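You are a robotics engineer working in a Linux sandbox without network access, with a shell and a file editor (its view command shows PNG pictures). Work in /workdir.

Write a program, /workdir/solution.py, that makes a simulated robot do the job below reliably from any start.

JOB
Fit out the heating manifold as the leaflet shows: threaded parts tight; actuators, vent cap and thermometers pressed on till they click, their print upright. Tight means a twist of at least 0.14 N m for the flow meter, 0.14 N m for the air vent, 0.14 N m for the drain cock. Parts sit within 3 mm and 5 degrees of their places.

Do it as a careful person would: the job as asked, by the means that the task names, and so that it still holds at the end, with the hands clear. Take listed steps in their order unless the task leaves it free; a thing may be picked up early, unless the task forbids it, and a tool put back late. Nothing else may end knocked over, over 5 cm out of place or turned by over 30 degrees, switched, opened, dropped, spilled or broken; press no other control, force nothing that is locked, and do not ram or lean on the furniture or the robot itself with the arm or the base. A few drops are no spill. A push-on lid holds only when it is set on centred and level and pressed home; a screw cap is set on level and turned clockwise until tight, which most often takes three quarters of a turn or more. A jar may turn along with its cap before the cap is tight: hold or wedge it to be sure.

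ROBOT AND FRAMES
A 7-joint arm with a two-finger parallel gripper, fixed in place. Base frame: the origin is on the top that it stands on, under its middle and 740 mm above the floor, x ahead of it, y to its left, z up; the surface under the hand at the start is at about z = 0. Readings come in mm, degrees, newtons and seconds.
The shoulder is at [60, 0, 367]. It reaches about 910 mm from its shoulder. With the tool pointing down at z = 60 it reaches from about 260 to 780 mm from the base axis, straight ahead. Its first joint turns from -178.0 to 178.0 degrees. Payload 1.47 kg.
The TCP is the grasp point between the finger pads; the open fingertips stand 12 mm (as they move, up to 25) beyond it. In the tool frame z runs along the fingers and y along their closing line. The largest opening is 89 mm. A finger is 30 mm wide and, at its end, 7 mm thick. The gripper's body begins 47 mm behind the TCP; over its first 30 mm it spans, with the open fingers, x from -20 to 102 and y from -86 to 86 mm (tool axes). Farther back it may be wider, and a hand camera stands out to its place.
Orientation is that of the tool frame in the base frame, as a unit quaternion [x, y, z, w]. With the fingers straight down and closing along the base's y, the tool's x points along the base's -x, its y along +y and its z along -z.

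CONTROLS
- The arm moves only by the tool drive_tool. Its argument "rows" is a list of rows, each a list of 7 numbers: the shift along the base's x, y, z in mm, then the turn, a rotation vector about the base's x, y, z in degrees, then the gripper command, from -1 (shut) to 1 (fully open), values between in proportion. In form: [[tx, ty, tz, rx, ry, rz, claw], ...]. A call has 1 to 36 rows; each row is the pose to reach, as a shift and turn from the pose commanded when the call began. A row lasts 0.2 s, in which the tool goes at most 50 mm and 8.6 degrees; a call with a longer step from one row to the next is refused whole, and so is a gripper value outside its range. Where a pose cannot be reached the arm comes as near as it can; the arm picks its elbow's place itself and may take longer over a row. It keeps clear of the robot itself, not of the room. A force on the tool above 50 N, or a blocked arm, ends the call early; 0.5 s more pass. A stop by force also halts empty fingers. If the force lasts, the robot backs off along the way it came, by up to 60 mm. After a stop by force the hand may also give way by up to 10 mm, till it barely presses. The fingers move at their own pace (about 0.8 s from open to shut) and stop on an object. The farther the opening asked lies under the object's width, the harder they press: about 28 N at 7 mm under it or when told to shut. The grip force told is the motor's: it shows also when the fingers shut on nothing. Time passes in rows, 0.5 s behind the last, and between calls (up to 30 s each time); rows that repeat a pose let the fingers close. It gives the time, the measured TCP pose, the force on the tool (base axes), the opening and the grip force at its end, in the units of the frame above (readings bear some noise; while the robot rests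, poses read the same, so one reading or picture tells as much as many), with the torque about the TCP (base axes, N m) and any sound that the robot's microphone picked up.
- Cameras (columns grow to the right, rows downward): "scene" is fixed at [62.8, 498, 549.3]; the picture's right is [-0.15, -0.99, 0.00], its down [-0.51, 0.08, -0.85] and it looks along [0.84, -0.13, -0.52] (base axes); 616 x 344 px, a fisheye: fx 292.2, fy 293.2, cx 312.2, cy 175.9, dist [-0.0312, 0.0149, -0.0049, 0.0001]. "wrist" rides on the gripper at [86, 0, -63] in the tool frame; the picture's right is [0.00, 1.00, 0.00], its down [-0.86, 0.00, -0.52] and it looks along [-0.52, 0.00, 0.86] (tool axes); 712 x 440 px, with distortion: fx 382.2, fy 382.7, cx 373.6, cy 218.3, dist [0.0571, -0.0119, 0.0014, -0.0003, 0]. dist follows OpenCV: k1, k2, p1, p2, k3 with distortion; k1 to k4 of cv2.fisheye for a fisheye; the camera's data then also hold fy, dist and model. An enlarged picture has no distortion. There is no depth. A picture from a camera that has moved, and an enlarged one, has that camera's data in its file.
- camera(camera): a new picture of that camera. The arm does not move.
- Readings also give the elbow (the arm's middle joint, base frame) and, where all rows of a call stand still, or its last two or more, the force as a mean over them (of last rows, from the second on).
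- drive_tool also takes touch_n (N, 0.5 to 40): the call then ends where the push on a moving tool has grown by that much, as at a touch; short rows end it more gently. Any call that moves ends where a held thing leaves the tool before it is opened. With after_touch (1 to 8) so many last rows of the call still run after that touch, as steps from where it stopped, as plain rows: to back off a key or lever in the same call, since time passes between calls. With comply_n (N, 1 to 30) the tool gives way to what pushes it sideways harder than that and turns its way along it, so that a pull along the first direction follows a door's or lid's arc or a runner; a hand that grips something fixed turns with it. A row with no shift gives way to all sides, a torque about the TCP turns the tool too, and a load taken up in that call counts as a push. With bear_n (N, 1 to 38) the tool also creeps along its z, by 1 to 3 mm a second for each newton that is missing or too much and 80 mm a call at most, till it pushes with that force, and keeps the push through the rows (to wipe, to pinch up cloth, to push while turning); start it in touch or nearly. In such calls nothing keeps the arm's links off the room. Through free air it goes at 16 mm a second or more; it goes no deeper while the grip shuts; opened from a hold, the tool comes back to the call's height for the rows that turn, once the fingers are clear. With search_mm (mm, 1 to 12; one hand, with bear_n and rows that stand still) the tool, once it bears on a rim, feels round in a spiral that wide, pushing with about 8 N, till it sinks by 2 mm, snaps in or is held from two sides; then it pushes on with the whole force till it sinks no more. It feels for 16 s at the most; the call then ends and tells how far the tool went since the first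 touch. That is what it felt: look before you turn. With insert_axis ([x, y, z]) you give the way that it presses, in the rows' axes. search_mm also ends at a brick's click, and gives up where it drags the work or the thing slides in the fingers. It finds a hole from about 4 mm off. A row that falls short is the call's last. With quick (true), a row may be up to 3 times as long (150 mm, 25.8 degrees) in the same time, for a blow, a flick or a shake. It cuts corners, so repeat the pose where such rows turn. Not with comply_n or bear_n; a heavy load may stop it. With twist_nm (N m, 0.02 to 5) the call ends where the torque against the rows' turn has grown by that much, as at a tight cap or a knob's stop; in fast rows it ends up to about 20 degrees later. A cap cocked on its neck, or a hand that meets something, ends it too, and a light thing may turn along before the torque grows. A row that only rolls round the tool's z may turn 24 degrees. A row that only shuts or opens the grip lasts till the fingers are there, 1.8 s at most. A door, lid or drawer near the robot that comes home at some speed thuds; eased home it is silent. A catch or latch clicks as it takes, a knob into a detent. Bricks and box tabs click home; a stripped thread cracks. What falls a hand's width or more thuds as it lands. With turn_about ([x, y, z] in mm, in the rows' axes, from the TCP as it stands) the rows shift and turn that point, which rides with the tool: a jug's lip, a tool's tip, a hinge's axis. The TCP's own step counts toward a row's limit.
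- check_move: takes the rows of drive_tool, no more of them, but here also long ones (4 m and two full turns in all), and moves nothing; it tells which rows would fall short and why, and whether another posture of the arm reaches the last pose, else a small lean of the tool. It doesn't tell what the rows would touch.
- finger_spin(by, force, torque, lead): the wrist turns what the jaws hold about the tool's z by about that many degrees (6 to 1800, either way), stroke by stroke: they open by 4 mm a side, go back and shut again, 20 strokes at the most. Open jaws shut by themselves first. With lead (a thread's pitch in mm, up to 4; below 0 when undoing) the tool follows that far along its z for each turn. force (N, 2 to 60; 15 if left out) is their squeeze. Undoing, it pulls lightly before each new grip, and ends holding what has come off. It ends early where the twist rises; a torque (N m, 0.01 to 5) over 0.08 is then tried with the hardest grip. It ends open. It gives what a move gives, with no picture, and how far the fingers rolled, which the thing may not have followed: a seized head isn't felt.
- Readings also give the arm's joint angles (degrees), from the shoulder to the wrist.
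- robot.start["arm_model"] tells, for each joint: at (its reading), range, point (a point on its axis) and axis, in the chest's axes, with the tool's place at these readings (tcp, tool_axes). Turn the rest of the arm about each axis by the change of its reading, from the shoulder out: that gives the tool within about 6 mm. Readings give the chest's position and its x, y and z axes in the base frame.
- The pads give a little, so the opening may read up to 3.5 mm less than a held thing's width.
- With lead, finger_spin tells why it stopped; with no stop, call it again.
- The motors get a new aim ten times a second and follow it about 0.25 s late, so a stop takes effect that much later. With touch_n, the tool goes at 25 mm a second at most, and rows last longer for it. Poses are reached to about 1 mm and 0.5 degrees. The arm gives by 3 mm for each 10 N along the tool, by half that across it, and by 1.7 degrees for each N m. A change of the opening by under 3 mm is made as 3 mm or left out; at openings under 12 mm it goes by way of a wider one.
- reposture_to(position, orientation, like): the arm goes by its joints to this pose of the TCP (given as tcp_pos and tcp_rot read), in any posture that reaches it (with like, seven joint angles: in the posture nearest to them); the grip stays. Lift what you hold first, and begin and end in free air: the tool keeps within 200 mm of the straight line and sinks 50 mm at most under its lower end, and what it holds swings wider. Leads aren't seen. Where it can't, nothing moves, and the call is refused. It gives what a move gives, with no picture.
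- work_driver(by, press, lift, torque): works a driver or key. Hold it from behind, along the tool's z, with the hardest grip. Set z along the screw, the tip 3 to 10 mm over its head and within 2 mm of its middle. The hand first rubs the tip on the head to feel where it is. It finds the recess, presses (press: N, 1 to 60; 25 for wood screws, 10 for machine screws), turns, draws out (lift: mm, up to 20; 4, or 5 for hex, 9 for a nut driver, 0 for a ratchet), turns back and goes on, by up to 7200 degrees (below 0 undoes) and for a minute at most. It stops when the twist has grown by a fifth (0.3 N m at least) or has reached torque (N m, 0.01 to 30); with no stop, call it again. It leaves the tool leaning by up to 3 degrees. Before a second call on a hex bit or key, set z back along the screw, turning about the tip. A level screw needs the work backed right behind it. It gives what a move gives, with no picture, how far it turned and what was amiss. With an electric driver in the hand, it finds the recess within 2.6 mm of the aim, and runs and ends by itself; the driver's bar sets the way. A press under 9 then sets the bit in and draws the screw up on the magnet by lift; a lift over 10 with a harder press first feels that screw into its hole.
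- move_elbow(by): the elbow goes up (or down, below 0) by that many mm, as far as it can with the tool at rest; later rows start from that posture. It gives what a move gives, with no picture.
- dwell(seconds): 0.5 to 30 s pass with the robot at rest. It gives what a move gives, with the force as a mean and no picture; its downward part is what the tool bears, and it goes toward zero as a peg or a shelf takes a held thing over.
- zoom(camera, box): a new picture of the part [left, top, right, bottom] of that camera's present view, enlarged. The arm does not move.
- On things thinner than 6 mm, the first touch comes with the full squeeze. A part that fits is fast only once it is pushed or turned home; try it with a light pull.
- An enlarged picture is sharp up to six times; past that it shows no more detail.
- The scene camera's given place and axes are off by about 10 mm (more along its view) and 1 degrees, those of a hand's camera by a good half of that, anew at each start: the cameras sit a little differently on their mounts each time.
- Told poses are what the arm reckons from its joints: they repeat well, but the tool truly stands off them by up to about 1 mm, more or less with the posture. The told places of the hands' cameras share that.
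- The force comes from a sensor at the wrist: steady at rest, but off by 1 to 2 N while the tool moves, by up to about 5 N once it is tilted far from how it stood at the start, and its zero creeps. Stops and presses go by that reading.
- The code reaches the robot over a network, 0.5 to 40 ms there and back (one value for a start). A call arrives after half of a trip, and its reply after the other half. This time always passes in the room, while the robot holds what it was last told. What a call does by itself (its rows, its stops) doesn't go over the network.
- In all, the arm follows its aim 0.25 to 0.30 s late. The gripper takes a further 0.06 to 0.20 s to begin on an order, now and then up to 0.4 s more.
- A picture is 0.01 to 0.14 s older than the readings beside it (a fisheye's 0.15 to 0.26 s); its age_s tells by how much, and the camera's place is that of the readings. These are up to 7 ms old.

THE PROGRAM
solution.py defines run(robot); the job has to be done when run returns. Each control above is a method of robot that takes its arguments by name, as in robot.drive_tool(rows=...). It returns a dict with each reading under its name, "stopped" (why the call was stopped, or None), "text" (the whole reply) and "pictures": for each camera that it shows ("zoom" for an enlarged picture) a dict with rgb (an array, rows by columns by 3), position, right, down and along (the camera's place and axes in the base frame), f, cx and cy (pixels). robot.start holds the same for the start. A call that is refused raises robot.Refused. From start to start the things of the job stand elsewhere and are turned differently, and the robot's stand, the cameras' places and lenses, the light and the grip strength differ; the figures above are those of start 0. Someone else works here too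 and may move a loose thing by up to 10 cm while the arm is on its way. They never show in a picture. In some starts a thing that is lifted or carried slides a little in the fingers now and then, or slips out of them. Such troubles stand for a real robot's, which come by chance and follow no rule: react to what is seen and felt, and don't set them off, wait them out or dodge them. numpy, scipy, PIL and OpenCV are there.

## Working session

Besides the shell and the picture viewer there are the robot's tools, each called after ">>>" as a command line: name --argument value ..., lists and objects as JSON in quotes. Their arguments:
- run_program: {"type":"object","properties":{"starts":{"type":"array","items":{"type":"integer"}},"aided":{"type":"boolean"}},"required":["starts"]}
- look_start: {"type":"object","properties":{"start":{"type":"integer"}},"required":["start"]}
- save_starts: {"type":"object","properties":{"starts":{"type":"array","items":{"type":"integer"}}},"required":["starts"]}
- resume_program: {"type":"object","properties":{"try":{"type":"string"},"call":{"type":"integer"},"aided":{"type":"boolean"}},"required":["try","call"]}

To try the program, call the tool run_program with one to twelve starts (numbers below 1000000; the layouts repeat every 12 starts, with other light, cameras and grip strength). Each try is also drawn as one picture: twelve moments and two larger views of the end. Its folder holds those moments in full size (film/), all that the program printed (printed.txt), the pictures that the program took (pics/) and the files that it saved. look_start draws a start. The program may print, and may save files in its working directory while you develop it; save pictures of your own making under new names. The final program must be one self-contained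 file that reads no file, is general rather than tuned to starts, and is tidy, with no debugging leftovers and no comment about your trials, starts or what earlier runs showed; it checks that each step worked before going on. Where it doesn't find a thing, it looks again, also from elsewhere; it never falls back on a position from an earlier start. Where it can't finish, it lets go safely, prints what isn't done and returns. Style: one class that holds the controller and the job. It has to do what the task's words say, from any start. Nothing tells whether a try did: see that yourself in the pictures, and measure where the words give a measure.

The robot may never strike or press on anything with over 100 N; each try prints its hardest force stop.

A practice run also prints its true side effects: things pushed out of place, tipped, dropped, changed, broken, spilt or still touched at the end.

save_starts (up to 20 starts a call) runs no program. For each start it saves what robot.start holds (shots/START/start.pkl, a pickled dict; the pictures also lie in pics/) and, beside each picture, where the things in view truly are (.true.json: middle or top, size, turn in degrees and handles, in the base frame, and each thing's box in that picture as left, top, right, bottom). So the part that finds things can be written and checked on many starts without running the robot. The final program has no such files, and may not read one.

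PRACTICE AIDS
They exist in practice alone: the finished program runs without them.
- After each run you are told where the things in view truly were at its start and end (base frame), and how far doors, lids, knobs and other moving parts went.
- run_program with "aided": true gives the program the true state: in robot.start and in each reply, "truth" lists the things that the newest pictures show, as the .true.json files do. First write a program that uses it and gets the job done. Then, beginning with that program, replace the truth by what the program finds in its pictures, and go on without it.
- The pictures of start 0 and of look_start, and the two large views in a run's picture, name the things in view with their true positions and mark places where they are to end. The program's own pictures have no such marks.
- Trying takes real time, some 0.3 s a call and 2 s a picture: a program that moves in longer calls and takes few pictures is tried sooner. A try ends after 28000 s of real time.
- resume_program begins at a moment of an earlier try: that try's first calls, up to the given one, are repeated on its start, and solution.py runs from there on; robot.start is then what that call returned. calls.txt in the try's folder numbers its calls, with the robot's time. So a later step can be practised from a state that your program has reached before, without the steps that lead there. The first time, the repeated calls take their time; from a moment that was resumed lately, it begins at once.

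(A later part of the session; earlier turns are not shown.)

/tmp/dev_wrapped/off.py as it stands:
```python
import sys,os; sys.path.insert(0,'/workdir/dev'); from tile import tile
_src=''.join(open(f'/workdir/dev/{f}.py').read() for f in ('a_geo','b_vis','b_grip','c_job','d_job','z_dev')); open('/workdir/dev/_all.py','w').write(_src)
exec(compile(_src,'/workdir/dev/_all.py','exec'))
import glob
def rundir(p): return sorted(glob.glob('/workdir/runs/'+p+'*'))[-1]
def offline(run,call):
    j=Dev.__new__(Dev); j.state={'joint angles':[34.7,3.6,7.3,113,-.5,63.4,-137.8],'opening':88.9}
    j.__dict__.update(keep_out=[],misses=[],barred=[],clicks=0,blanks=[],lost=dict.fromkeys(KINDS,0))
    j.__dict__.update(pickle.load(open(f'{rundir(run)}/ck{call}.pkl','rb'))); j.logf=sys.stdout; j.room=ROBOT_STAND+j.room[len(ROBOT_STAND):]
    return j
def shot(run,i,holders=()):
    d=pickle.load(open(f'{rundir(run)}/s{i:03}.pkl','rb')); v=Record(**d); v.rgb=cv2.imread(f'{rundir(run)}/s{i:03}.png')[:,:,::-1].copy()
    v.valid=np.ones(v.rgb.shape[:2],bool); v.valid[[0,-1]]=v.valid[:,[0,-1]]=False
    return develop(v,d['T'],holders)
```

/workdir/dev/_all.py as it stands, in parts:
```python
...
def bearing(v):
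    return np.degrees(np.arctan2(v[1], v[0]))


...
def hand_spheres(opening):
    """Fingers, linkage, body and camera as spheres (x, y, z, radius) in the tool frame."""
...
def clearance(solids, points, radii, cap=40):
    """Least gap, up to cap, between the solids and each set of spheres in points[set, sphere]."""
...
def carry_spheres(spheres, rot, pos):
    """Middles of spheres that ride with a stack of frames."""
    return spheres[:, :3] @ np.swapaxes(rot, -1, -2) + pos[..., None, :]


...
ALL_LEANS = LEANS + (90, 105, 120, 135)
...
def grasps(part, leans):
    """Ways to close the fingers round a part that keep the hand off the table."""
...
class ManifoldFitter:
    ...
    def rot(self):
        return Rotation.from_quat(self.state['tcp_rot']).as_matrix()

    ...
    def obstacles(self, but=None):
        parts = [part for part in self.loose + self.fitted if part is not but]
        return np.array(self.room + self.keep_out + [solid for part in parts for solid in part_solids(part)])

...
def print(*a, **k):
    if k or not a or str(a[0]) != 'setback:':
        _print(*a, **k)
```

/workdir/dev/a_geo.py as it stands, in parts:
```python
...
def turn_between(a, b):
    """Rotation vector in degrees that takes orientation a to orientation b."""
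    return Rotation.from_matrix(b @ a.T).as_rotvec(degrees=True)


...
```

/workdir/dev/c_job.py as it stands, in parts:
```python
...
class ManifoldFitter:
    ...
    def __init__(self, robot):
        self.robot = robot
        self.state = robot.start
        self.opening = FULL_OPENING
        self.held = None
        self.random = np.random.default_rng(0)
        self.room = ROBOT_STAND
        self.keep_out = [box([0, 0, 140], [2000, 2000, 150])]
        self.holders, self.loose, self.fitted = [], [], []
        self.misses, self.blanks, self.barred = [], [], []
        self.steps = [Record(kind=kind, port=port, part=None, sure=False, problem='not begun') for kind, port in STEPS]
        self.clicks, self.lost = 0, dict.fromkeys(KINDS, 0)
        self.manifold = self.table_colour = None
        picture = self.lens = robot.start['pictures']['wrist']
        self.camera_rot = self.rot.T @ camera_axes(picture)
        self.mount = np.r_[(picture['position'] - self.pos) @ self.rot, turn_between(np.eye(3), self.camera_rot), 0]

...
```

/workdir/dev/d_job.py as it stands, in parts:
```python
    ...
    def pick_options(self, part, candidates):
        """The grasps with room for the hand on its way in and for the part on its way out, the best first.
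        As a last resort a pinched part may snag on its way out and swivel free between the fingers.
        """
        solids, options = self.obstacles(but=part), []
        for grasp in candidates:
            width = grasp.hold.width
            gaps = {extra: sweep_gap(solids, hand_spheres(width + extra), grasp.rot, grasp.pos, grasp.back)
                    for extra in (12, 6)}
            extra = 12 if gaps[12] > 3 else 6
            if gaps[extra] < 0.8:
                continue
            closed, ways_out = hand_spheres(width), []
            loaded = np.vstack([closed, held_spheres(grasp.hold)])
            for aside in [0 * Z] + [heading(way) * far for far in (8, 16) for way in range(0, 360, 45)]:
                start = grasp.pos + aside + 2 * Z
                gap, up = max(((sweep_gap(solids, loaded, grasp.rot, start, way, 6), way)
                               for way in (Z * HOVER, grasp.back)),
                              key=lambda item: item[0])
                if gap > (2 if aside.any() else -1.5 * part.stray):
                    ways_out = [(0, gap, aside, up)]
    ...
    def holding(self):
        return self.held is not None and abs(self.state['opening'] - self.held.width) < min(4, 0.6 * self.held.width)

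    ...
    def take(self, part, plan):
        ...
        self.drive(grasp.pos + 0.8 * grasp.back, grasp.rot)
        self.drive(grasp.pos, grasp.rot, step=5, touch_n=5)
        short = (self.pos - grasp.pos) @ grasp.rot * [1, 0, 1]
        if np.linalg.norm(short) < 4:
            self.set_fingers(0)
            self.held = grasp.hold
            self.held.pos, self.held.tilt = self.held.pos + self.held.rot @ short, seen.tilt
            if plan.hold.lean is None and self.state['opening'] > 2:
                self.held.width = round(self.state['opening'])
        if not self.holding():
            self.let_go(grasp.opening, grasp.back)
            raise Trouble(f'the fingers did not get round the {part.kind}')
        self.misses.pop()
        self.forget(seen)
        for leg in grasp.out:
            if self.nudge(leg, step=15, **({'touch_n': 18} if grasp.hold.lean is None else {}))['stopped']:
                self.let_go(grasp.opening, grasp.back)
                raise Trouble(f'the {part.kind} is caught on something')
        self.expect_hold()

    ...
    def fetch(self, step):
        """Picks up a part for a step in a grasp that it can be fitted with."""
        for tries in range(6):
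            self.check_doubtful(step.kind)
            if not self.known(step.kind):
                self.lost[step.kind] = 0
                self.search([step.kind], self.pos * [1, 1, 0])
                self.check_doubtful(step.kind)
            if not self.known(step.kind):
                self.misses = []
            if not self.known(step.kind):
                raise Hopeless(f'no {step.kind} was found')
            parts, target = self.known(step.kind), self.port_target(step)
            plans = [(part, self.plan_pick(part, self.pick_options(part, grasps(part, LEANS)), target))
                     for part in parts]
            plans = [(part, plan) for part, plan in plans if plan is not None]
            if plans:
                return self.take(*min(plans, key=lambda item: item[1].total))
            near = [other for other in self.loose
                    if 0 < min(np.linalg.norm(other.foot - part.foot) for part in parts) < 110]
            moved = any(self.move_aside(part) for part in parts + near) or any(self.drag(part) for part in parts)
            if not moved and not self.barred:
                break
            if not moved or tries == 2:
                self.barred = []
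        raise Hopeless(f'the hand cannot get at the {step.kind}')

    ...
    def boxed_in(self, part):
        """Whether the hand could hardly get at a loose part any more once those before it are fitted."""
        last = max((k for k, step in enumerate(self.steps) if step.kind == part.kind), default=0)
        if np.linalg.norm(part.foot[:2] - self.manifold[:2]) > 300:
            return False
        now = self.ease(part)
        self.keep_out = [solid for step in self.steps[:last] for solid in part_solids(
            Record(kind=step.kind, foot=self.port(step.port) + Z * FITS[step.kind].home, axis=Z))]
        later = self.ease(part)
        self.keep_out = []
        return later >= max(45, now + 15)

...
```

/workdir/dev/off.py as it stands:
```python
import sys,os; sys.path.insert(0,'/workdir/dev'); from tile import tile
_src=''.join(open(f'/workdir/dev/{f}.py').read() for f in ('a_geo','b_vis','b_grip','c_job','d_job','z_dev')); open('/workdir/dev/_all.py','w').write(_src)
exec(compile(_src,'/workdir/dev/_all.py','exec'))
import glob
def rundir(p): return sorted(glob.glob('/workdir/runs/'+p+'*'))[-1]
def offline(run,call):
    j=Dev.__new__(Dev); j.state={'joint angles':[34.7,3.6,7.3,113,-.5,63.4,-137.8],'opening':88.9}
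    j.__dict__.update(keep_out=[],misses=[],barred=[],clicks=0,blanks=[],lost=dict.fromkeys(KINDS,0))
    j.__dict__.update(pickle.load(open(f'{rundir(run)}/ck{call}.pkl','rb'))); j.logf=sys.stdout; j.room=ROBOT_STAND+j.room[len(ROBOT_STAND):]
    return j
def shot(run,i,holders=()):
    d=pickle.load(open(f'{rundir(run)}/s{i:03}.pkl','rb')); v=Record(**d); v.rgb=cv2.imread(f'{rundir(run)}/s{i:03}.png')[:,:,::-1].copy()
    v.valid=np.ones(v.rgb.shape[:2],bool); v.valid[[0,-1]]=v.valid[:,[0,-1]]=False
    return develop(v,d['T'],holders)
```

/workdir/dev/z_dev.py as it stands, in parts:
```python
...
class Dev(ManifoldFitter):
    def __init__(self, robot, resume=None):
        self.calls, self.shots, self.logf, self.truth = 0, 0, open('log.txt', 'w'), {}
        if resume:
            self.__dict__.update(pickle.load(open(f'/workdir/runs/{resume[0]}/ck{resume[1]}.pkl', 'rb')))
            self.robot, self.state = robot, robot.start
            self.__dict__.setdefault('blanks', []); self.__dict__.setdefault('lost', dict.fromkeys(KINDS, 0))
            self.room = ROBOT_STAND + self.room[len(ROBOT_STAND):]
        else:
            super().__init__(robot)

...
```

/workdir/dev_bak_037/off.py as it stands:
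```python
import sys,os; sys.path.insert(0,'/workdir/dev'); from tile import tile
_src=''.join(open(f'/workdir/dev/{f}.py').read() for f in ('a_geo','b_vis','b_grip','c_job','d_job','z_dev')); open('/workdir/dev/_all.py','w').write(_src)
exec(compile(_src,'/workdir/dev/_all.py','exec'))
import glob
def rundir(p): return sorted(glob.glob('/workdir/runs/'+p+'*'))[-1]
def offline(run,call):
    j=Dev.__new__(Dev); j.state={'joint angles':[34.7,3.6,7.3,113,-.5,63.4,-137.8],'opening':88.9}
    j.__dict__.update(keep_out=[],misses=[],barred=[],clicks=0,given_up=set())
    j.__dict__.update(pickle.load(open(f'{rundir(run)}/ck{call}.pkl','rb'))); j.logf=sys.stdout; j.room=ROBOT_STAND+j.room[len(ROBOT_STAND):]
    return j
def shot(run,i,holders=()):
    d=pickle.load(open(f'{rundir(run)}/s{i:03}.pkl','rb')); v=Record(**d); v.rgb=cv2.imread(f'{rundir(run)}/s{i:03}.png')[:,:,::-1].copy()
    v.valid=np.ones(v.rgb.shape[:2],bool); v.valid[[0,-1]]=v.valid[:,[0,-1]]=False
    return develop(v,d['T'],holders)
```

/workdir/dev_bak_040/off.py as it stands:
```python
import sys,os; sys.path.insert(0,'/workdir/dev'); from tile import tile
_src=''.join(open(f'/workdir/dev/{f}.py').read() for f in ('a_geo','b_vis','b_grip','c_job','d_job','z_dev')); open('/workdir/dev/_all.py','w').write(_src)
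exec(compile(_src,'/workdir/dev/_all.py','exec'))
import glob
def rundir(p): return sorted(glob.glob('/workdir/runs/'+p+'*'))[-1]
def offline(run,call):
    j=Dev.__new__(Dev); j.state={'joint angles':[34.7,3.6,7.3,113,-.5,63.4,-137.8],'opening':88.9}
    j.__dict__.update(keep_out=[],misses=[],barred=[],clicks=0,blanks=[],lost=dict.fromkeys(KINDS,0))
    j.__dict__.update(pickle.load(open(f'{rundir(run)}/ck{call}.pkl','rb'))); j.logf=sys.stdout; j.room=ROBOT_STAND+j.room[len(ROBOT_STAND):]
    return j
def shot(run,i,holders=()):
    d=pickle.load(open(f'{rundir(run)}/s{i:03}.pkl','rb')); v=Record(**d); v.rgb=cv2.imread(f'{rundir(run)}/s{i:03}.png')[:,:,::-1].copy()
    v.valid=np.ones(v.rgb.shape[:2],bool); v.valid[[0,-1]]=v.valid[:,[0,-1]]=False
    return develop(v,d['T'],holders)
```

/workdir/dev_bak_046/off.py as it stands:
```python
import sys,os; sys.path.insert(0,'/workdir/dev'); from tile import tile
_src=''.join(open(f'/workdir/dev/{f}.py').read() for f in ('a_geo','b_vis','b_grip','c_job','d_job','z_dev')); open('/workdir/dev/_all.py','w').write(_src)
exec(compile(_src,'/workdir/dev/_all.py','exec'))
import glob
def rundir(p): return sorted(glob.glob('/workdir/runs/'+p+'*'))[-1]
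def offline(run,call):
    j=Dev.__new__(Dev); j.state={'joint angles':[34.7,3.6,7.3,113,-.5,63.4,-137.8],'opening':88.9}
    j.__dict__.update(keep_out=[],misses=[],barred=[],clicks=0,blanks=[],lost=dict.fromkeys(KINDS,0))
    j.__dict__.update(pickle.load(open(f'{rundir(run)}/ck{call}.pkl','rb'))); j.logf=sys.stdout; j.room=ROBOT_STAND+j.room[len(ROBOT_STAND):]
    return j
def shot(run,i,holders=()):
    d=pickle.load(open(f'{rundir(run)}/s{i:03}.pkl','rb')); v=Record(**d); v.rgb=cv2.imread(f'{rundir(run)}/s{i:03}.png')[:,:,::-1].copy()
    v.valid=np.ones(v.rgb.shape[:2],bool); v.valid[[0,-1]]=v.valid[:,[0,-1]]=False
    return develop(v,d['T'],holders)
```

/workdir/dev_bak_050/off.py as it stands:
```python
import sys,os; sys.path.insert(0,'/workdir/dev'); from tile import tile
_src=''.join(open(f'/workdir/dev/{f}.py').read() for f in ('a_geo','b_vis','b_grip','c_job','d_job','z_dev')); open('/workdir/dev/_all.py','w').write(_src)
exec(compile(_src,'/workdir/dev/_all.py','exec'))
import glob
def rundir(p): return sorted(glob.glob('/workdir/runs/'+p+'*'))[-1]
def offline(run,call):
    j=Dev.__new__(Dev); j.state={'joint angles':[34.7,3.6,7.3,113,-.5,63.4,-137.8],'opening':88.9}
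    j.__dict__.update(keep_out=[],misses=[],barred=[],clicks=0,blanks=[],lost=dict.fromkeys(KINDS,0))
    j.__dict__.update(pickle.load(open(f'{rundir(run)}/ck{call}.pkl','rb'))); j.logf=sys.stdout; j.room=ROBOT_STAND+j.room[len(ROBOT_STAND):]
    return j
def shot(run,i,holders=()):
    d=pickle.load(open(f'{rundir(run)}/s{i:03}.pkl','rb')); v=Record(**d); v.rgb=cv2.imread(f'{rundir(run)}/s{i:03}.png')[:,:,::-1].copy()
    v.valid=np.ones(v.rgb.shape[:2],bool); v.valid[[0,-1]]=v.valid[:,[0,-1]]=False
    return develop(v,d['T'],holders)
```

```bash
cd /workdir; cat dev/b_grip.py; grep -n "def manifold_solids" -A32 dev/a_geo.py
```

```text
# ---------------------------------------------------------------- grasps

# width: what the fingers close on, between the heights of band; pad: height of the middle of the grip;
# floor: the fingers stay above it.
GRIPS = {
    'flow meter': Record(width=21, band=(17, 28), pad=24, floor=18.5),
    'drain cock': Record(width=28.5, band=(43, 54), pad=48, floor=20),
    'air vent': Record(width=34.5, band=(21, 55), pad=46, floor=20),
    'actuator': Record(width=40, band=(9, 48), pad=38, floor=12),
    'valve insert': Record(width=22, band=(15, 24), pad=23, floor=8),
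    'lock ring': Record(width=30.3, band=(0, 14), pad=11, floor=3),
    'vent cap': Record(width=15, band=(0, 12), pad=11.5, floor=3),
    'red thermometer': Record(width=39, band=(17, 28), pad=25, floor=17),
    'blue thermometer': Record(width=39, band=(17, 28), pad=25, floor=17),
}
SIDE_GRIPS = {'flow meter': Record(width=15, band=(29, 60), pad=41, floor=31)}
LEANS = (0, 15, 30, 45, 55, 65, 75, 81)
ALL_LEANS = LEANS + (90, 105, 120, 135)
UPRIGHT_FIRST = [(0, 0)] + [(lean, flip) for lean in (15, 30, 45) for flip in (0, 1)]
# A slanted hand follows a part that snaps in with less of a blow than an upright one.
SLANTED_FIRST = sorted(UPRIGHT_FIRST, key=lambda item: -item[0])
TABLE_TOP = box([0, 0, -100], [2000, 2000, 100])
HOVER = 70
SWEEPS = (120, 90, 60, 45, 30, 15)


def hold_of(kind, lean, flip):
    """Tool orientation and position in the part's frame, for a hand that leans off the axis towards x."""
    grip, tilt = SIDE_GRIPS.get(kind, GRIPS[kind]) if lean > 20 else GRIPS[kind], turn(Y * lean)
    tip = Z * (grip.pad if lean < 90 else np.mean(grip.band)) - 8 * tilt[:, 2]
    if lean < 90:
        tip[2] = max(tip[2], grip.floor + 15 * tilt[0, 2])
    return Record(kind=kind, width=grip.width, band=grip.band, lean=lean, flip=flip,
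                  rot=tilt @ tool_down(180 * flip), pos=tip + tilt[:, 2] * fingertip(grip.width))


def touch_of(height, opening, lean, flip):
    """Tool orientation and position in the part's frame for fingertips that rest on it at a height."""
    tilt = turn(Y * lean)
    return Record(lean=lean, rot=tilt @ tool_down(180 * flip), pos=Z * height
                  + tilt @ [-15 * bool(lean), 0, fingertip(opening)])


def contact(hold):
    """The length along which the pads touch a held part."""
    heights = np.arange(*hold.band, 0.5)
    x, _, z = ((heights[:, None] * Z - hold.pos) @ hold.rot).T
    back = fingertip(hold.width) - z
    return 0.5 * ((back > 0.5) & (back < 25) & (np.abs(x) < 14.5)).sum()


def part_frames(axis):
    """Frames of a part with that axis, each with its roll off the one whose x points up."""
    up = Z - axis * axis[2]
    if np.linalg.norm(up) < 0.3:
        return [(frame_along(axis) @ turn(Z * roll), 0) for roll in range(0, 360, 15)]
    return [(np.c_[unit(up), np.cross(axis, unit(up)), axis] @ turn(Z * roll), roll) for roll in (0, 15, -15, 30, -30)]


def lowest(spheres, rot, pos):
    return (carry_spheres(spheres, rot, pos)[:, 2] - spheres[:, 3]).min()


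def off_table(opening, rot, pos):
    """Whether the hand's links and body stay clear of the table."""
    spheres = hand_spheres(opening)
    return lowest(spheres[spheres[:, 3] > 10], rot, pos) > 2


def grasps(part, leans):
    """Ways to close the fingers round a part that keep the hand off the table."""
    lying, ground = abs(part.axis[2]) < 0.95, underside(part.kind, part.foot, part.axis)
    for lean in leans:
        for flip in (0, 1) if lean or lying else (0,):
            for frame, roll in part_frames(part.axis):
                hold = hold_of(part.kind, lean, flip)
                rot, fingers = frame @ hold.rot, np.vstack([hand_spheres(hold.width), hand_spheres(hold.width + 14)])
                rise = max(0, ground + 1.5 - lowest(fingers[fingers[:, 3] < 10], rot, part.foot + frame @ hold.pos))
                hold.pos += X * rise / frame[2, 0] if lying else Z * rise / frame[2, 2]
                pos = part.foot + frame @ hold.pos
                if rot[2, 2] < -0.25 and contact(hold) > 4 and off_table(hold.width + 14, rot, pos):
                    cost = 0.15 * lean + 0.6 * abs(roll) + 1.5 * rise + 5 * max(0, 9 - contact(hold))
                    yield Record(hold=hold, rot=rot, pos=pos, back=-rot[:, 2] * HOVER, cost=cost)


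def pinch(part, setting):
    """A plain pinch from above, whichever way the part lies, for a setting (yaw, pitch, shift, depth), or None."""
    frame, rot = part_frames(part.axis)[0][0], tool_down(*setting[:2])
    tip = middle(part) + rot @ [setting[2], 0, setting[3]]
    floor = underside(part.kind, part.foot, part.axis) + 1.5 + 15 * abs(rot[2, 0])
    tip += rot[:, 2] * max(0, floor - tip[2]) / rot[2, 2]
    points = (surface(part) - tip) @ rot
    points = points[(np.abs(points[:, 0]) < 16) & (points[:, 2] < 0.7)]
    if len(points) < 2 or abs(setting[1]) > 50:
        return None
    low, high = points[:, 1].min(), points[:, 1].max()
    sides = [points[np.abs(points[:, 1] - y) < 0.3][:, ::2] for y in (low, high)]
    bite = min(-side[:, 1].min() for side in sides)
    skew = np.linalg.norm(sides[0][:, None] - sides[1], axis=2).min() / (high - low + 1e-6)
    square = skew < 0.25 and max(abs(side[:, 0].mean()) for side in sides) < 12
    # The closing fingers turn a long part that lies askew between them.
    straightens = (length(part.kind) > 25 and abs(part.axis[2]) < 0.35 and abs(part.axis @ rot[:, 1]) < 0.68
                   and ((np.abs(points[:, 0]) < 3) & (points[:, 2] < -8)).any() and np.ptp(points[:, 0]) > 24)
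    if bite < 2 or high - low > 76 or not (square or straightens):
        return None
    width = round(high - low)
    pos = tip + rot @ [0, (low + high) / 2, -fingertip(width)]
    hold = Record(kind=part.kind, width=width, lean=None, flip=None, rot=frame.T @ rot, pos=(pos - part.foot) @ frame)
    cost = (30 * skew if square else 45) + 2 * max(0, 6 - bite) + 10 * (width < 6)
    cost += 0.6 * abs(setting[2]) + 0.05 * abs(setting[1])
    return Record(hold=hold, rot=rot, pos=pos, back=-rot[:, 2] * HOVER, cost=cost, setting=setting)


def pinches(part, solids, near=None):
    """The pinches that leave the hand most room: anywhere, or at and close to a given setting."""
    def merit(setting):
        grasp = pinch(part, setting)
        if grasp is None or not off_table(grasp.hold.width + 6, grasp.rot, grasp.pos):
            return -1000
        hand = hand_spheres(grasp.hold.width + 6)
        return 8 * sweep_gap(solids, hand, grasp.rot, grasp.pos, grasp.back / 2, 5) - grasp.cost

    if near is None:
        starts = [max((np.array([yaw + by, pitch, shift, depth]) for by in (-15, 0, 15) for shift in (-8, 0, 8)
                       for depth in (-11, -3, 6, 14)), key=merit)
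                  for yaw in range(0, 360, 45) for pitch in (0, 20, -20)]
    else:
        starts = [near]
        yield from filter(None, [pinch(part, near)])
    for start in sorted(starts, key=merit)[-12:]:
        setting, best = climb(lambda rows: np.array([merit(row) for row in rows]), start, (8, 6, 4, 3), 4, 25)
        if best > -1000:
            yield pinch(part, setting)


def held_spheres(hold):
    """Spheres in the tool frame that take in a held part."""
    spheres = []
    for band in part_solids(Record(kind=hold.kind, foot=np.zeros(3), axis=Z)):
        radius, half = band[12], band[14]
        size = max(min(radius, half), 3)
        rim = circle(radius - size, 0, np.arange(0, 360, 45))[0] if radius > size + 1 else np.zeros((1, 3))
        for height in np.linspace(size - half, half - size, int(half / size + 0.5)) if half > size else [0]:
            spheres += [(*((band[:3] + Z * height + point - hold.pos) @ hold.rot), size) for point in rim]
    return np.array(spheres)


def sweep_gap(solids, spheres, rot, pos, way, cap=12):
    """Least gap of spheres that ride with the tool while it shifts from pos by way."""
    stops = pos + np.linspace(0, 1, 2 + int(np.linalg.norm(way) / 14))[:, None] * way
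    return clearance(solids, carry_spheres(spheres, rot, stops), spheres[:, 3], cap).min()


def beside(solids, foot):
    """The solids without those that a part with its foot there stands on or in."""
    return solids[np.linalg.norm(solids[:, :2] - foot[:2], axis=1) > 4]
```

```bash
cd /workdir; sed -n '257,272p;283,293p;605,616p' runs/053*/log.txt | grep "touch_n': 5\|repos" | cut -c1-200; grep -n "def hand_spheres" -B3 -A45 dev/a_geo.py
```

```text
873 t=1409 repos [  -9    5   -3  134   15   47 -135] p [468.1 -52.2 195. ] F [0.0, -0.2, 1.0] T [0.0, -0.02, 0.01] w 28.3 g 0.1 |  
874 t=1410 repos [ -16   20   -3  131   36   43 -138] p [473.9 -74.7 116.2] F [0.1, -0.7, 1.2] T [0.02, 0.0, 0.01] w 28.3 g 0.0 |  
876 t=1412 repos [  -3   15    0  141    0   24 -138] p [473.  -22.7 110.3] F [0.2, -0.4, 1.2] T [0.07, 0.0, 0.01] w 28.3 g 0.1 |  
879 t=1416 drive {'touch_n': 5, 'n': 12, 'last': [-0.4, 0.9, -56.1, -0.1, 0.0, 0.0, -0.4]} p [474.  -24.   44.2] F [0.3, -0.3, 1.5] T [0.04, 0.02, 0.01] w 28.3 g 0.0 | stopped in row 12: the force on 
893 t=1443 repos [ -18   20   -1  131   35   43 -137] p [473.7 -74.7 115.7] F [0.2, -0.3, 1.3] T [-0.05, -0.01, 0.01] w 28.3 g 0.1 |  
895 t=1445 repos [  -2   15   -1  141    1   24 -139] p [472.8 -23.3 109.3] F [0.4, -0.5, 1.2] T [0.08, 0.04, 0.01] w 28.3 g 0.2 |  
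898 t=1449 drive {'touch_n': 5, 'n': 12, 'last': [-0.5, 0.7, -56.3, -0.1, -0.1, 0.0, -0.4]} p [473.9 -24.   44.5] F [0.8, -0.4, 1.9] T [0.11, 0.05, 0.01] w 28.3 g 0.0 | stopped in row 12: the force on
1191 t=1952 repos [ -2   0  -4 134  15  54 -96] p [464.2   1.1 232.4] F [-0.1, -0.1, 1.1] T [-0.04, -0.02, 0.01] w 28.3 g 0.0 |  
1192 t=1953 repos [ -19   20    0  131   34   42 -137] p [473.9 -74.7 115.9] F [-0.1, -0.4, 1.2] T [-0.03, -0.01, 0.0] w 28.3 g 0.1 |  
1194 t=1955 repos [  -2   15   -1  141    0   24 -138] p [473.5 -23.5 109.9] F [0.4, -0.2, 1.1] T [0.03, 0.04, 0.01] w 28.3 g 0.0 |  
1197 t=1959 drive {'touch_n': 5, 'n': 12, 'last': [0.5, -0.2, -56.1, 0.0, 0.0, 0.2, -0.4]} p [473.6 -24.3  44.2] F [0.5, -0.2, 1.7] T [0.04, 0.05, 0.02] w 28.3 g 0.1 | stopped in row 12: the force on 
154-
155-
156-@lru_cache(maxsize=None)
157:def hand_spheres(opening):
158-    """Fingers, linkage, body and camera as spheres (x, y, z, radius) in the tool frame."""
159-    finger = [(x, 3.5, 3.5, 3.5) for x in (-11.5, -5.75, 0, 5.75, 11.5)]
160-    finger += [(x, out, 0.4, 0.5) for x in (-14.6, 14.6) for out in (0.4, 6.6)]
161-    finger += [(x, out, back, 0.5) for x in (-14.6, 14.6) for out in (0.4, 13.6) for back in (7.4, 18, 29, 40)]
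162-    finger += [(x, 13.6, 7.4, 0.5) for x in (-7, 0, 7)]
163-    finger += [(x, 7, back, 7) for back in (14, 21, 28, 35, 42) for x in (-8, 0, 8)]
164-    finger += [(x, out, back, 14) for out, back in ((8, 54), (22, 66), (38, 77), (34, 93)) for x in (-3, 3)]
165-    spheres = [(x, side * (opening / 2 + out), fingertip(opening) - back, r)
166-               for x, out, back, r in finger for side in (1, -1)]
167-    spheres += [(0, y, -66, 20) for y in (-32, -16, 0, 16, 32)] + [(0, y, -92, 30) for y in (-24, 0, 24)]
168-    spheres += [(0, 14, -125, 40), (0, -14, -125, 40), (-42, 0, -92, 26), (-42, 0, -115, 26)]
169-    spheres += [(90, 0, -78, 28), (68, 0, -102, 14), (48, 0, -118, 14)]
170-    return np.array(spheres)
171-
172-
173-# ---------------------------------------------------------------- solids and clearance
174-
175-def box(middle, half, rot=np.eye(3)):
176-    return np.r_[middle, np.ravel(rot), half, 0]
177-
178-
179-def cylinder(foot, axis, low, high, radius):
180-    return np.r_[foot + axis * (low + high) / 2, frame_along(axis).ravel(), radius, radius, (high - low) / 2, 1]
181-
182-
183-# The column is taken as wide as the berth that the arm's controller gives it.
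184-ROBOT_STAND = [box([0, 42, 86], [141, 177, 19]), cylinder(np.zeros(3), Z, 0, 70, 115),
185-               cylinder(SHOULDER * [1, 1, 0], Z, 100, 138, 84), cylinder(SHOULDER * [1, 1, 0], Z, 100, 310, 68),
186-               cylinder(np.array([-100.0, 172, 0]), Z, 100, 760, 42), box([-88, 178, 820], [65, 65, 65])]
187-
188-
189-def clearance(solids, points, radii, cap=40):
190-    """Least gap, up to cap, between the solids and each set of spheres in points[set, sphere]."""
191-    solids = np.asarray(solids)
192-    flat = points.reshape(-1, 3)
193-    reach = np.broadcast_to(radii, points.shape[:-1]).ravel()
194-    gaps = np.full(len(flat), float(cap))
195-    low, high = flat.min(0) - radii.max() - cap, flat.max(0) + radii.max() + cap
196-    extent = np.einsum('nij,nj->ni', np.abs(solids[:, 3:12].reshape(-1, 3, 3)), solids[:, 12:15])
197-    for solid in solids[((solids[:, :3] + extent > low) & (solids[:, :3] - extent < high)).all(1)]:
198-        local = np.abs((flat - solid[:3]) @ solid[3:12].reshape(3, 3))
199-        if solid[15]:
200-            local[:, 0], local[:, 1] = np.hypot(local[:, 0], local[:, 1]), -1e3
201-        a, b, c = (local - solid[12:15]).T
202-        outside = np.sqrt(np.maximum(a, 0) ** 2 + np.maximum(b, 0) ** 2 + np.maximum(c, 0) ** 2)
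```

```bash
cd /workdir; cat > dev/t.py <<'E'
exec(open('/workdir/dev/off.py').read())
j=offline('053',857)
part=[p for p in j.loose if p.kind=='valve insert'][0]
solids=j.obstacles(but=part)
opts=j.pick_options(part,grasps(part,ALL_LEANS))
for g in opts[:8]:
    hand=hand_spheres(g.opening)
    pts=carry_spheres(hand,g.rot,g.pos)
    gaps=np.array([[clearance(s[None],p[None,None],np.array([r]))[0] for s in solids] for p,r in zip(pts,hand[:,3])])
    o=np.dstack(np.unravel_index(np.argsort(gaps.ravel())[:3],gaps.shape))[0]
    print(g.hold.lean,round(g.cost),g.opening,g.pos,'xaxis',round(bearing(g.rot[:,0])),[(hand[a].tolist(),solids[b][[0,1,2,12,13,14]].round().tolist(),round(gaps[a,b],1)) for a,b in o[:2]])
print(j.manifold)
E
OMP_NUM_THREADS=1 python3 dev/t.py | cut -c1-330; sed -n 240,250p runs/053*/log.txt | grep shot; grep -n "def manifold_solids" -A22 dev/*.py | grep -v _all | cut -d- -f3- 
```

```text
0 49 28 [472.1 -23.3  40.1] xaxis 135 [([0.0, -24.0, -92.0, 30.0], [435.0, -9.0, 105.0, 8.0, 8.0, 16.0], np.float64(1.6)), ([14.6, -27.6, -15.127744249483385, 0.5], [432.0, -12.0, 38.0, 19.0, 150.0, 18.0], np.float64(2.2))]
15 56 28 [475.3 -26.5  39.5] xaxis 135 [([14.6, -20.6, 24.472255750516617, 0.5], [432.0, -12.0, 38.0, 19.0, 150.0, 18.0], np.float64(0.9)), ([14.6, -14.4, 24.472255750516617, 0.5], [432.0, -12.0, 38.0, 19.0, 150.0, 18.0], np.float64(0.9))]
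[400.6  24.4 -44.9]
861 shot 62

dev/b_vis.py:408:def manifold_solids(place):
    solids = []
    for x in (48, -48):
        solids += [box([x, -3, 38], [19, 150, 18]), box([x, 169, 62], [6, 22, 7])]
        solids += [box([x, y, 10], [19, 14, 10]) for y in (-90, 90)]
        solids += [cylinder(np.array([x, 0, 38.0]), Y, 146, 197, 19.5)]
        solids += [cylinder(np.array([x, y, 38.0]), -X, 0, 34, 12.8) for y in (-60, 0, 60)]
    solids += [cylinder(port, Z, -20, 0, radii[-1]) for port, radii in PORTS]
    solids += [cylinder(port, Z, -20, -10, 19) for port, radii in PORTS if radii == VALVE[1]]
    return placed(place, solids) + bracket_solids(place)


def bench_solids(place):
    """The walls behind and beside the bench that the manifold is screwed to, and what stands at its far end."""
    return placed(place, [box([620, 0, 500], [200, 1200, 500]), box([0, 830, 500], [1200, 200, 500]),
                          box([0, -900, 70], [900, 290, 70]), box([365, -520, 55], [60, 95, 55])])


def leaflet_solids(place):
    faces = [box([side * 48, 0, 132], [4, 212, 143], turn(Y * -20 * side)) for side in (1, -1)]
    return placed(place, faces + [box([0, 0, 70], [40, 210, 70])])
```

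```bash
cd /workdir; python3 - <<'E'
import re
s=open('dev/a_geo.py').read()
s=s.replace('''    spheres += [(0, 14, -125, 40),''','''    spheres += [(x, y, -86, 10) for x in (-22, 22) for y in (-21, -7, 7, 21)]
    spheres += [(0, 14, -125, 40),''')
open('dev/a_geo.py','w').write(s)
s=open('dev/c_job.py').read()
s=s.replace("self.misses, self.blanks, self.barred = [], [], []","self.misses, self.blanks, self.barred, self.bumped = [], [], [], []")
open('dev/c_job.py','w').write(s)
s=open('dev/d_job.py').read()
s=s.replace('''            if gaps[extra] < 0.8:
                continue
''','''            if gaps[extra] < 0.8 or any(np.linalg.norm(grasp.pos - other.pos) < 5 and np.linalg.norm(
                    turn_between(grasp.rot, other.rot)) < 10 for other in self.bumped):
                continue
''')
s=s.replace('''                self.held.width = round(self.state['opening'])
        if not self.holding():
''','''                self.held.width = round(self.state['opening'])
        else:
            self.bumped.append(grasp)
        if not self.holding():
''')
s=s.replace('''            if not moved and not self.barred:
                break
            if not moved or tries == 2:
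                self.barred = []
''','''            if not (moved or self.barred or self.bumped):
                break
            if not moved or tries == 2:
                self.barred, self.bumped = [], []
''')
s=s.replace("return later >= max(45, now + 15)","return later >= max(36, now + 15)")
open('dev/d_job.py','w').write(s)
s=open('dev/z_dev.py').read()
s=s.replace("self.__dict__.setdefault('blanks', []);","self.__dict__.setdefault('blanks', []); self.__dict__.setdefault('bumped', []);")
open('dev/z_dev.py','w').write(s)
s=open('dev/off.py').read()
s=s.replace("misses=[],","misses=[],bumped=[],")
open('dev/off.py','w').write(s)
E
OMP_NUM_THREADS=1 python3 dev/t.py | cut -c1-250; cat dev/plan.py | head -60
```

```text
15 56 28 [475.3 -26.5  39.5] xaxis 135 [([14.6, -20.6, 24.472255750516617, 0.5], [432.0, -12.0, 38.0, 19.0, 150.0, 18.0], np.float64(0.9)), ([14.6, -14.4, 24.472255750516617, 0.5], [432.0, -12.0, 38.0, 19.0, 150.0, 18.0], np.float64(0.9))]
[400.6  24.4 -44.9]
# offline plan of the whole job on the 12 layouts
exec(open('/workdir/dev/off.py').read())
_v=open('/workdir/dev/vt.py').read().split('\n'); exec(_v[0]); exec('\n'.join(_v[2:]))
def world(s):
    f=f'/workdir/dev/world{s}.pkl'
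    j=offline('015',29)
    if not os.path.exists(f):
        L,V,pl,lf,H,TR=scene(s)
        j.manifold=pl; j.loose=[]; j.fitted=[]
        j.room=ROBOT_STAND + bench_solids(pl) + manifold_solids(pl) + leaflet_solids(lf)+[holder_solid(h) for h in H]
        for v in V: j.note_parts(v)
        def err(p): return min([np.linalg.norm(middle(p)[:2]-t['centre'][:2]) for t in TR if t['name']==p.kind]+[999])
        print(s,'found',len(j.loose),'false',[(p.kind,middle(p).round()) for p in j.loose if err(p)>8],'missing',j.missing(),'err',np.mean([err(p) for p in j.loose if err(p)<8]))
        pickle.dump((pl,lf,H,[p for p in j.loose if err(p)<8 or len(j.known(p.kind))<=j.to_fit(p.kind)]),open(f,'wb'))
    pl,lf,H,j.loose=pickle.load(open(f,'rb')); j.manifold=pl; j.fitted=[]
    j.holders=[holder_solid(h,pl) for h in H]; j.room=ROBOT_STAND + bench_solids(pl) + manifold_solids(pl) + leaflet_solids(lf)+j.holders
    for p in j.loose: p.stray=False; p.examined=True
    return j
STAT=[]
def simulate(s,j=None,only=None):
    j=j or world(s); out=[]; j.state["tcp_pos"]=[400,0,300]
    def sync():
        R,P=link_frames(j.joints)[3]; j.state['tcp_pos']=P; j.state['tcp_rot']=Rotation.from_matrix(R).as_quat()
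    def nudge(w,**k):
        q=follow(j.joints,j.pos+w,j.rot); out.append('back'+('' if q is not None else '!'))
        if q is not None: j.state['joint angles']=q
    j.nudge=nudge
    def go(q):
        sync(); j.stand_clear()
        t=time.time(); w=j.held and next(filter(None,(j.low_route(q,m,b) for b in (400,110,None) for m in (15,11))),None)
        if j.held:
            ww=[j.joints]+(w or j.route(q,22) or j.route(q,9) or [q]); Q=np.vstack([np.linspace(a,b,12) for a,b in zip(ww,ww[1:])]); R,P=link_frames(Q)[3]; hs=held_spheres(j.held)
            H=(carry_spheres(hs,R,P)[...,2]-hs[:,3]).min(1); C=carry_spheres(hs,R,P).mean(1); ds=np.linalg.norm(np.diff(C,axis=0),axis=1)
            loc=(C-j.manifold*[1,1,0])@turn(Z*j.manifold[2]); over=(abs(loc[:,0])<85)&(abs(loc[:,1]-20)<195)
            STAT.append((bool(w),(H[1:]*ds).sum()/ds.sum(),H.max(),ds.sum(),(over[1:]*ds).sum(),len(ww)-1,time.time()-t)); out.append('L' if w else 'HIGH')
        w=w or j.route(q,22) or j.route(q,18) or j.route(q,14) or out.append('r9') or j.route(q,9) or j.route(q,9) or j.route(q,9)
        if w is None or 'r9' in out[-1:]:
            if w is None: out.append('NOROUTE')
            pickle.dump(({k:v for k,v in j.__dict__.items() if not callable(v) and k!='logf'},q,w is None),open(f'/workdir/dev/hard/{time.time():.2f}.pkl','wb'))
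        j.state['joint angles']=q
    j.travel=lambda q: go(q) or True; j.can_drive=lambda p: True; j.check=j.log=lambda *a:0
    def drag(part):
        if only is not None:
            j.look_at=j.snap=lambda *a:1; j.locate=lambda p,v:p; j.drive=lambda *a,**k:0; W=[]; j.nudge=lambda w,**k: W.append(w)
            if not Dev.drag(j,part): return False
            out.append(f'DRAG({np.linalg.norm(W[1]):.0f})'); part.foot=part.foot+W[1]; j.loose.append(part); return True
        out.append(f'DRAG({part.kind})'); j.forget(part); part.foot=j.port(7)*[1,1,0]-heading(j.manifold[2])*90+heading(j.manifold[2]+90)*100+Z*part.foot[2]; j.loose.append(part); return True
    j.drag=drag
    j.set_fingers=lambda o: j.state.update(opening=o)
    j.ready_fingers=lambda o: (sync(),j.stand_clear(o),j.set_fingers(o))
    def take(part,plan):
        j.ready_fingers(plan.opening); go(plan.postures[1]); j.forget(part); j.held=plan.hold; j.held.tilt=part.tilt; j.state.update({'opening':plan.hold.width,'joint angles':plan.postures[2]})
        out.append(f'{plan.hold.lean}/{plan.hold.flip}:{plan.cost:.0f},{plan.total:.0f}')
    def put_down(ts):
        for t in chain(ts,j.table_targets(j.held.kind,link_frames(j.joints)[3][1]*[1,1,0],tilts=[j.held.tilt])):
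            p=j.plan_place(j.held,t,j.joints)
            if p: break
        go(p.postures[1]); j.loose.append(loose_part(j.held.kind,p.foot,p.frame[:,2],t.tilt)); j.check_doubtful=lambda k:0; out.append(f'ASIDE({j.held.kind},{t.tilt})'); j.held=None; j.state['joint angles']=p.postures[2]
    j.take=take; j.put_down=put_down; j.search=lambda *a:False
    steps=j.steps=[Record(kind=k,port=p,part=None) for k,p in STEPS]; t0=time.time()
```

```bash
cd /workdir; nproc; export OMP_NUM_THREADS=1; mkdir -p dev/hard; time (seq 0 11 | xargs -P 4 -I{} sh -c 'python3 dev/plan.py {} > /tmp/plan{}.txt 2>&1'); for i in $(seq 0 11); do echo "$i: $(grep -o 'ASIDE([a-z ]*\|DRAG([a-z ]*\|NOROUTE\|HIGH\|r9\|FAIL[a-zA-Z ]*\|Traceback\|Hopeless' /tmp/plan$i.txt | tr '\n' ' ')"; done; cut -c1-900 /tmp/plan5.txt
```

```text
2
0: ASIDE(red thermometer ASIDE(flow meter HIGH HIGH ASIDE(actuator 
1: ASIDE(valve insert HIGH ASIDE(air vent HIGH 
2: ASIDE(flow meter ASIDE(actuator 
3: ASIDE(flow meter HIGH ASIDE(flow meter HIGH HIGH 
4: Traceback Traceback 
5: ASIDE(valve insert ASIDE(air vent ASIDE(flow meter HIGH HIGH 
6: HIGH ASIDE(flow meter HIGH HIGH 
7: ASIDE(air vent 
8: ASIDE(flow meter HIGH HIGH HIGH ASIDE(actuator 
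9: ASIDE(flow meter HIGH HIGH 
10: DRAG(valve insert ASIDE(flow meter HIGH 
11: ASIDE(flow meter HIGH HIGH 
5 135s 0/0:32,148 L ASIDE(valve insert,0) None/None:30,144 L ASIDE(air vent,88) | mete 65/1:21,241 L s120 back | mete 45/0:21,255 L s120 back | mete 90/1:33,203 L ASIDE(flow meter,96) 75/1:20,321 L s120 back | ring 0/0:0,90 L | ring 0/0:0,179 L | ring 55/1:18,265 L | cock 81/0:12,211 L s120 | vent 55/1:8,219 HIGH s120 | cap 0/0:8,140 L | inse 15/0:5,96 L | inse 0/0:5,113 L | inse 15/0:5,118 L | actu 75/0:11,200 HIGH | actu 55/0:22,227 L | actu 55/0:8,251 L | ther 0/0:0,126 L s90 | ther 0/0:0,198 L s120
1 18 meanH maxH len over legs cpu [ 71.61 129.72 554.75 104.29   6.94   0.74] [110.26 157.51 885.94 294.66  11.     1.98]
0 2 meanH maxH len over legs cpu [152.05 221.   641.42 359.2    3.     2.02] [159.28 230.01 782.67 423.48   3.     2.42]
real	6m0.780s
user	10m36.493s
sys	0m8.395s
```

```bash
cd /workdir; tail -12 /tmp/plan4.txt | cut -c1-220; sed -n 60,99p dev/plan.py | cut -c1-220
```

```text
  File "/workdir/dev/_all.py", line 1457, in look_at
    return self.snap()
           ~~~~~~~~~^^
  File "/workdir/dev/_all.py", line 2354, in snap
    v = super().snap(*a, **k)
  File "/workdir/dev/_all.py", line 1425, in snap
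    picture = self.call('camera', camera='wrist')['pictures']['wrist']
              ~~~~~~~~~^^^^^^^^^^^^^^^^^^^^^^^^^^
  File "/workdir/dev/_all.py", line 2331, in call
    except self.robot.Refused as e:
           ^^^^^^^^^^
AttributeError: 'Dev' object has no attribute 'robot'. Did you mean: 'room'?
    steps=j.steps=[Record(kind=k,port=p,part=None) for k,p in STEPS]; t0=time.time()
    if only is None: j.make_room()
    for k,st in enumerate(steps):
        if only is not None and k!=only:
            if k<only: j.fitted.append(Record(kind=st.kind,foot=j.port(st.port)+Z*FITS[st.kind].home,axis=Z))
            continue
        out.append('| '+st.kind.split()[-1][:4]); fit=FITS[st.kind]
        st.part=Record(kind=st.kind,foot=j.port(st.port)+Z*fit.home,axis=Z)
        try:
            j.fetch(st); p=j.plan_place(j.held,j.port_target(st),j.joints); go(p.postures[1]); j.held=None; j.state['joint angles']=p.postures[2]
        except Trouble as e: out.append('!!'+str(e))
        j.fitted.append(st.part)
        if only is not None: break
        try:
            if fit.finish in('screw','dial'):
                z=j.stand_over(st.part.foot,[hold_of(st.kind,*x) for x in UPRIGHT_FIRST],GRIPS[st.kind].width+(15 if fit.finish=='screw' else 10),SWEEPS); out.append(f's{z.sweep}')
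            z=j.stand_over(st.part.foot,[touch_of(fit.top,fit.straddle,*x) for x in (SLANTED_FIRST if fit.finish=='dial' else UPRIGHT_FIRST)],fit.straddle)
        except Trouble as e: out.append('!!'+str(e))
    print(s,f'{time.time()-t0:.0f}s',' '.join(out),flush=True)
def moved(s,place):
    j=world(s); pl,lf,H,_=pickle.load(open(f'/workdir/dev/world{s}.pkl','rb')); place=np.array(place,float)
    R=turn(Z*(place[2]-pl[2])); P=lambda v: R@((v-pl)*[1,1,0])+place*[1,1,0]+Z*v[2]
    pose=lambda p: P(p*[1,1,0])+Z*(p[2]+place[2]-pl[2])
    j.manifold=place; j.holders=[holder_solid(pose(h),place) for h in H]
    j.room=ROBOT_STAND + bench_solids(place) + manifold_solids(place) + leaflet_solids(pose(lf))+j.holders
    rng=np.random.default_rng(1)
    for p in j.loose: p.foot=P(p.foot); p.axis=R@p.axis
    for p in j.loose:
        first=True
        while not (250<np.linalg.norm((p.foot-SHOULDER)[:2])<680 or np.linalg.norm((p.foot-place)[:2])<200 and first) or clearance(ROBOT_STAND,(p.foot*[1,1,0]+80*Z)[None,None],np.zeros(1),99)[0]<35 or (not first and gap_
            first=False; p.foot=carried(place,np.array([[rng.uniform(-250,200),rng.uniform(-500,500),p.foot[2]]]))[0,0]
    return j
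if __name__=='__main__' and ':' in sys.argv[1]:
    for a in sys.argv[1:]:
        s,pl=a.split(':'); simulate(a,moved(int(s),eval(pl)))
elif __name__=='__main__':
    for s in sys.argv[1:]: simulate(int(s))
    S=np.array(STAT,float)
    for ok in (1,0):
        if (S[:,0]==ok).any(): print(ok,(S[:,0]==ok).sum(),'meanH maxH len over legs cpu',S[S[:,0]==ok,1:].mean(0),S[S[:,0]==ok,1:].max(0))
```

```bash
cd /workdir; export OMP_NUM_THREADS=1; sed -i 's/j.take=take; j.put_down/j.orient=lambda c:0; j.check_doubtful=lambda k:0; j.take=take; j.put_down/' dev/plan.py; python3 dev/plan.py 4 | head -1 | cut -c1-700; grep -c '!!' /tmp/plan*.txt; python3 dev/wrap.py; ./final; awk 'length>120' solution.py | wc -l; wc -l solution.py; cp solution.py final_v4.py; rm -rf dev_bak_054; mkdir dev_bak_054; cp dev/*.py dev_bak_054/
```

```text
4 58s | mete 55/0:21,186 L s120 back | mete 65/1:21,230 L s120 back | mete 55/0:23,240 L s120 back | ring 0/0:0,130 L | ring 0/0:28,135 L | ring 0/0:0,147 L | cock 81/1:25,234 L s120 | vent 65/0:10,214 L s120 | cap 15/1:22,272 L | inse 30/0:4,123 L | inse 30/0:4,136 L | inse 0/0:5,137 L | actu 55/0:8,198 L | actu 0/0:0,166 L | actu 45/0:23,259 L | ther 0/0:0,118 L s90 | ther 15/0:24,93 L s120
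/tmp/plan0.txt:1
/tmp/plan1.txt:0
/tmp/plan10.txt:0
/tmp/plan11.txt:0
/tmp/plan2.txt:0
/tmp/plan3.txt:0
/tmp/plan4.txt:0
/tmp/plan5.txt:0
/tmp/plan6.txt:0
/tmp/plan7.txt:0
/tmp/plan8.txt:0
/tmp/plan9.txt:0
0
2308 solution.py
```

```bash
cd /workdir; head -1 /tmp/plan0.txt | cut -c1-900
```

```text
0 122s 0/0:41,174 L ASIDE(red thermometer,0) | mete 55/0:21,215 L s120 back | mete 65/1:23,233 L s120 back | mete 105/0:37,157 L ASIDE(flow meter,96) 55/1:21,214 L s120 back | ring 0/0:0,86 L | ring 0/0:0,118 L | ring 0/0:0,143 L | cock 81/0:12,219 L s120 | vent 75/1:48,285 HIGH s120 | cap 0/0:8,129 L | inse 15/0:5,68 L | inse 0/0:44,150 HIGH | inse !!no valve insert was found | actu 75/0:11,182 L | actu 75/0:39,300 L | actu 120/0:114,265 L ASIDE(actuator,90) 55/0:8,195 L | ther 0/0:0,123 L s90 | ther 0/0:0,98 L s120
```

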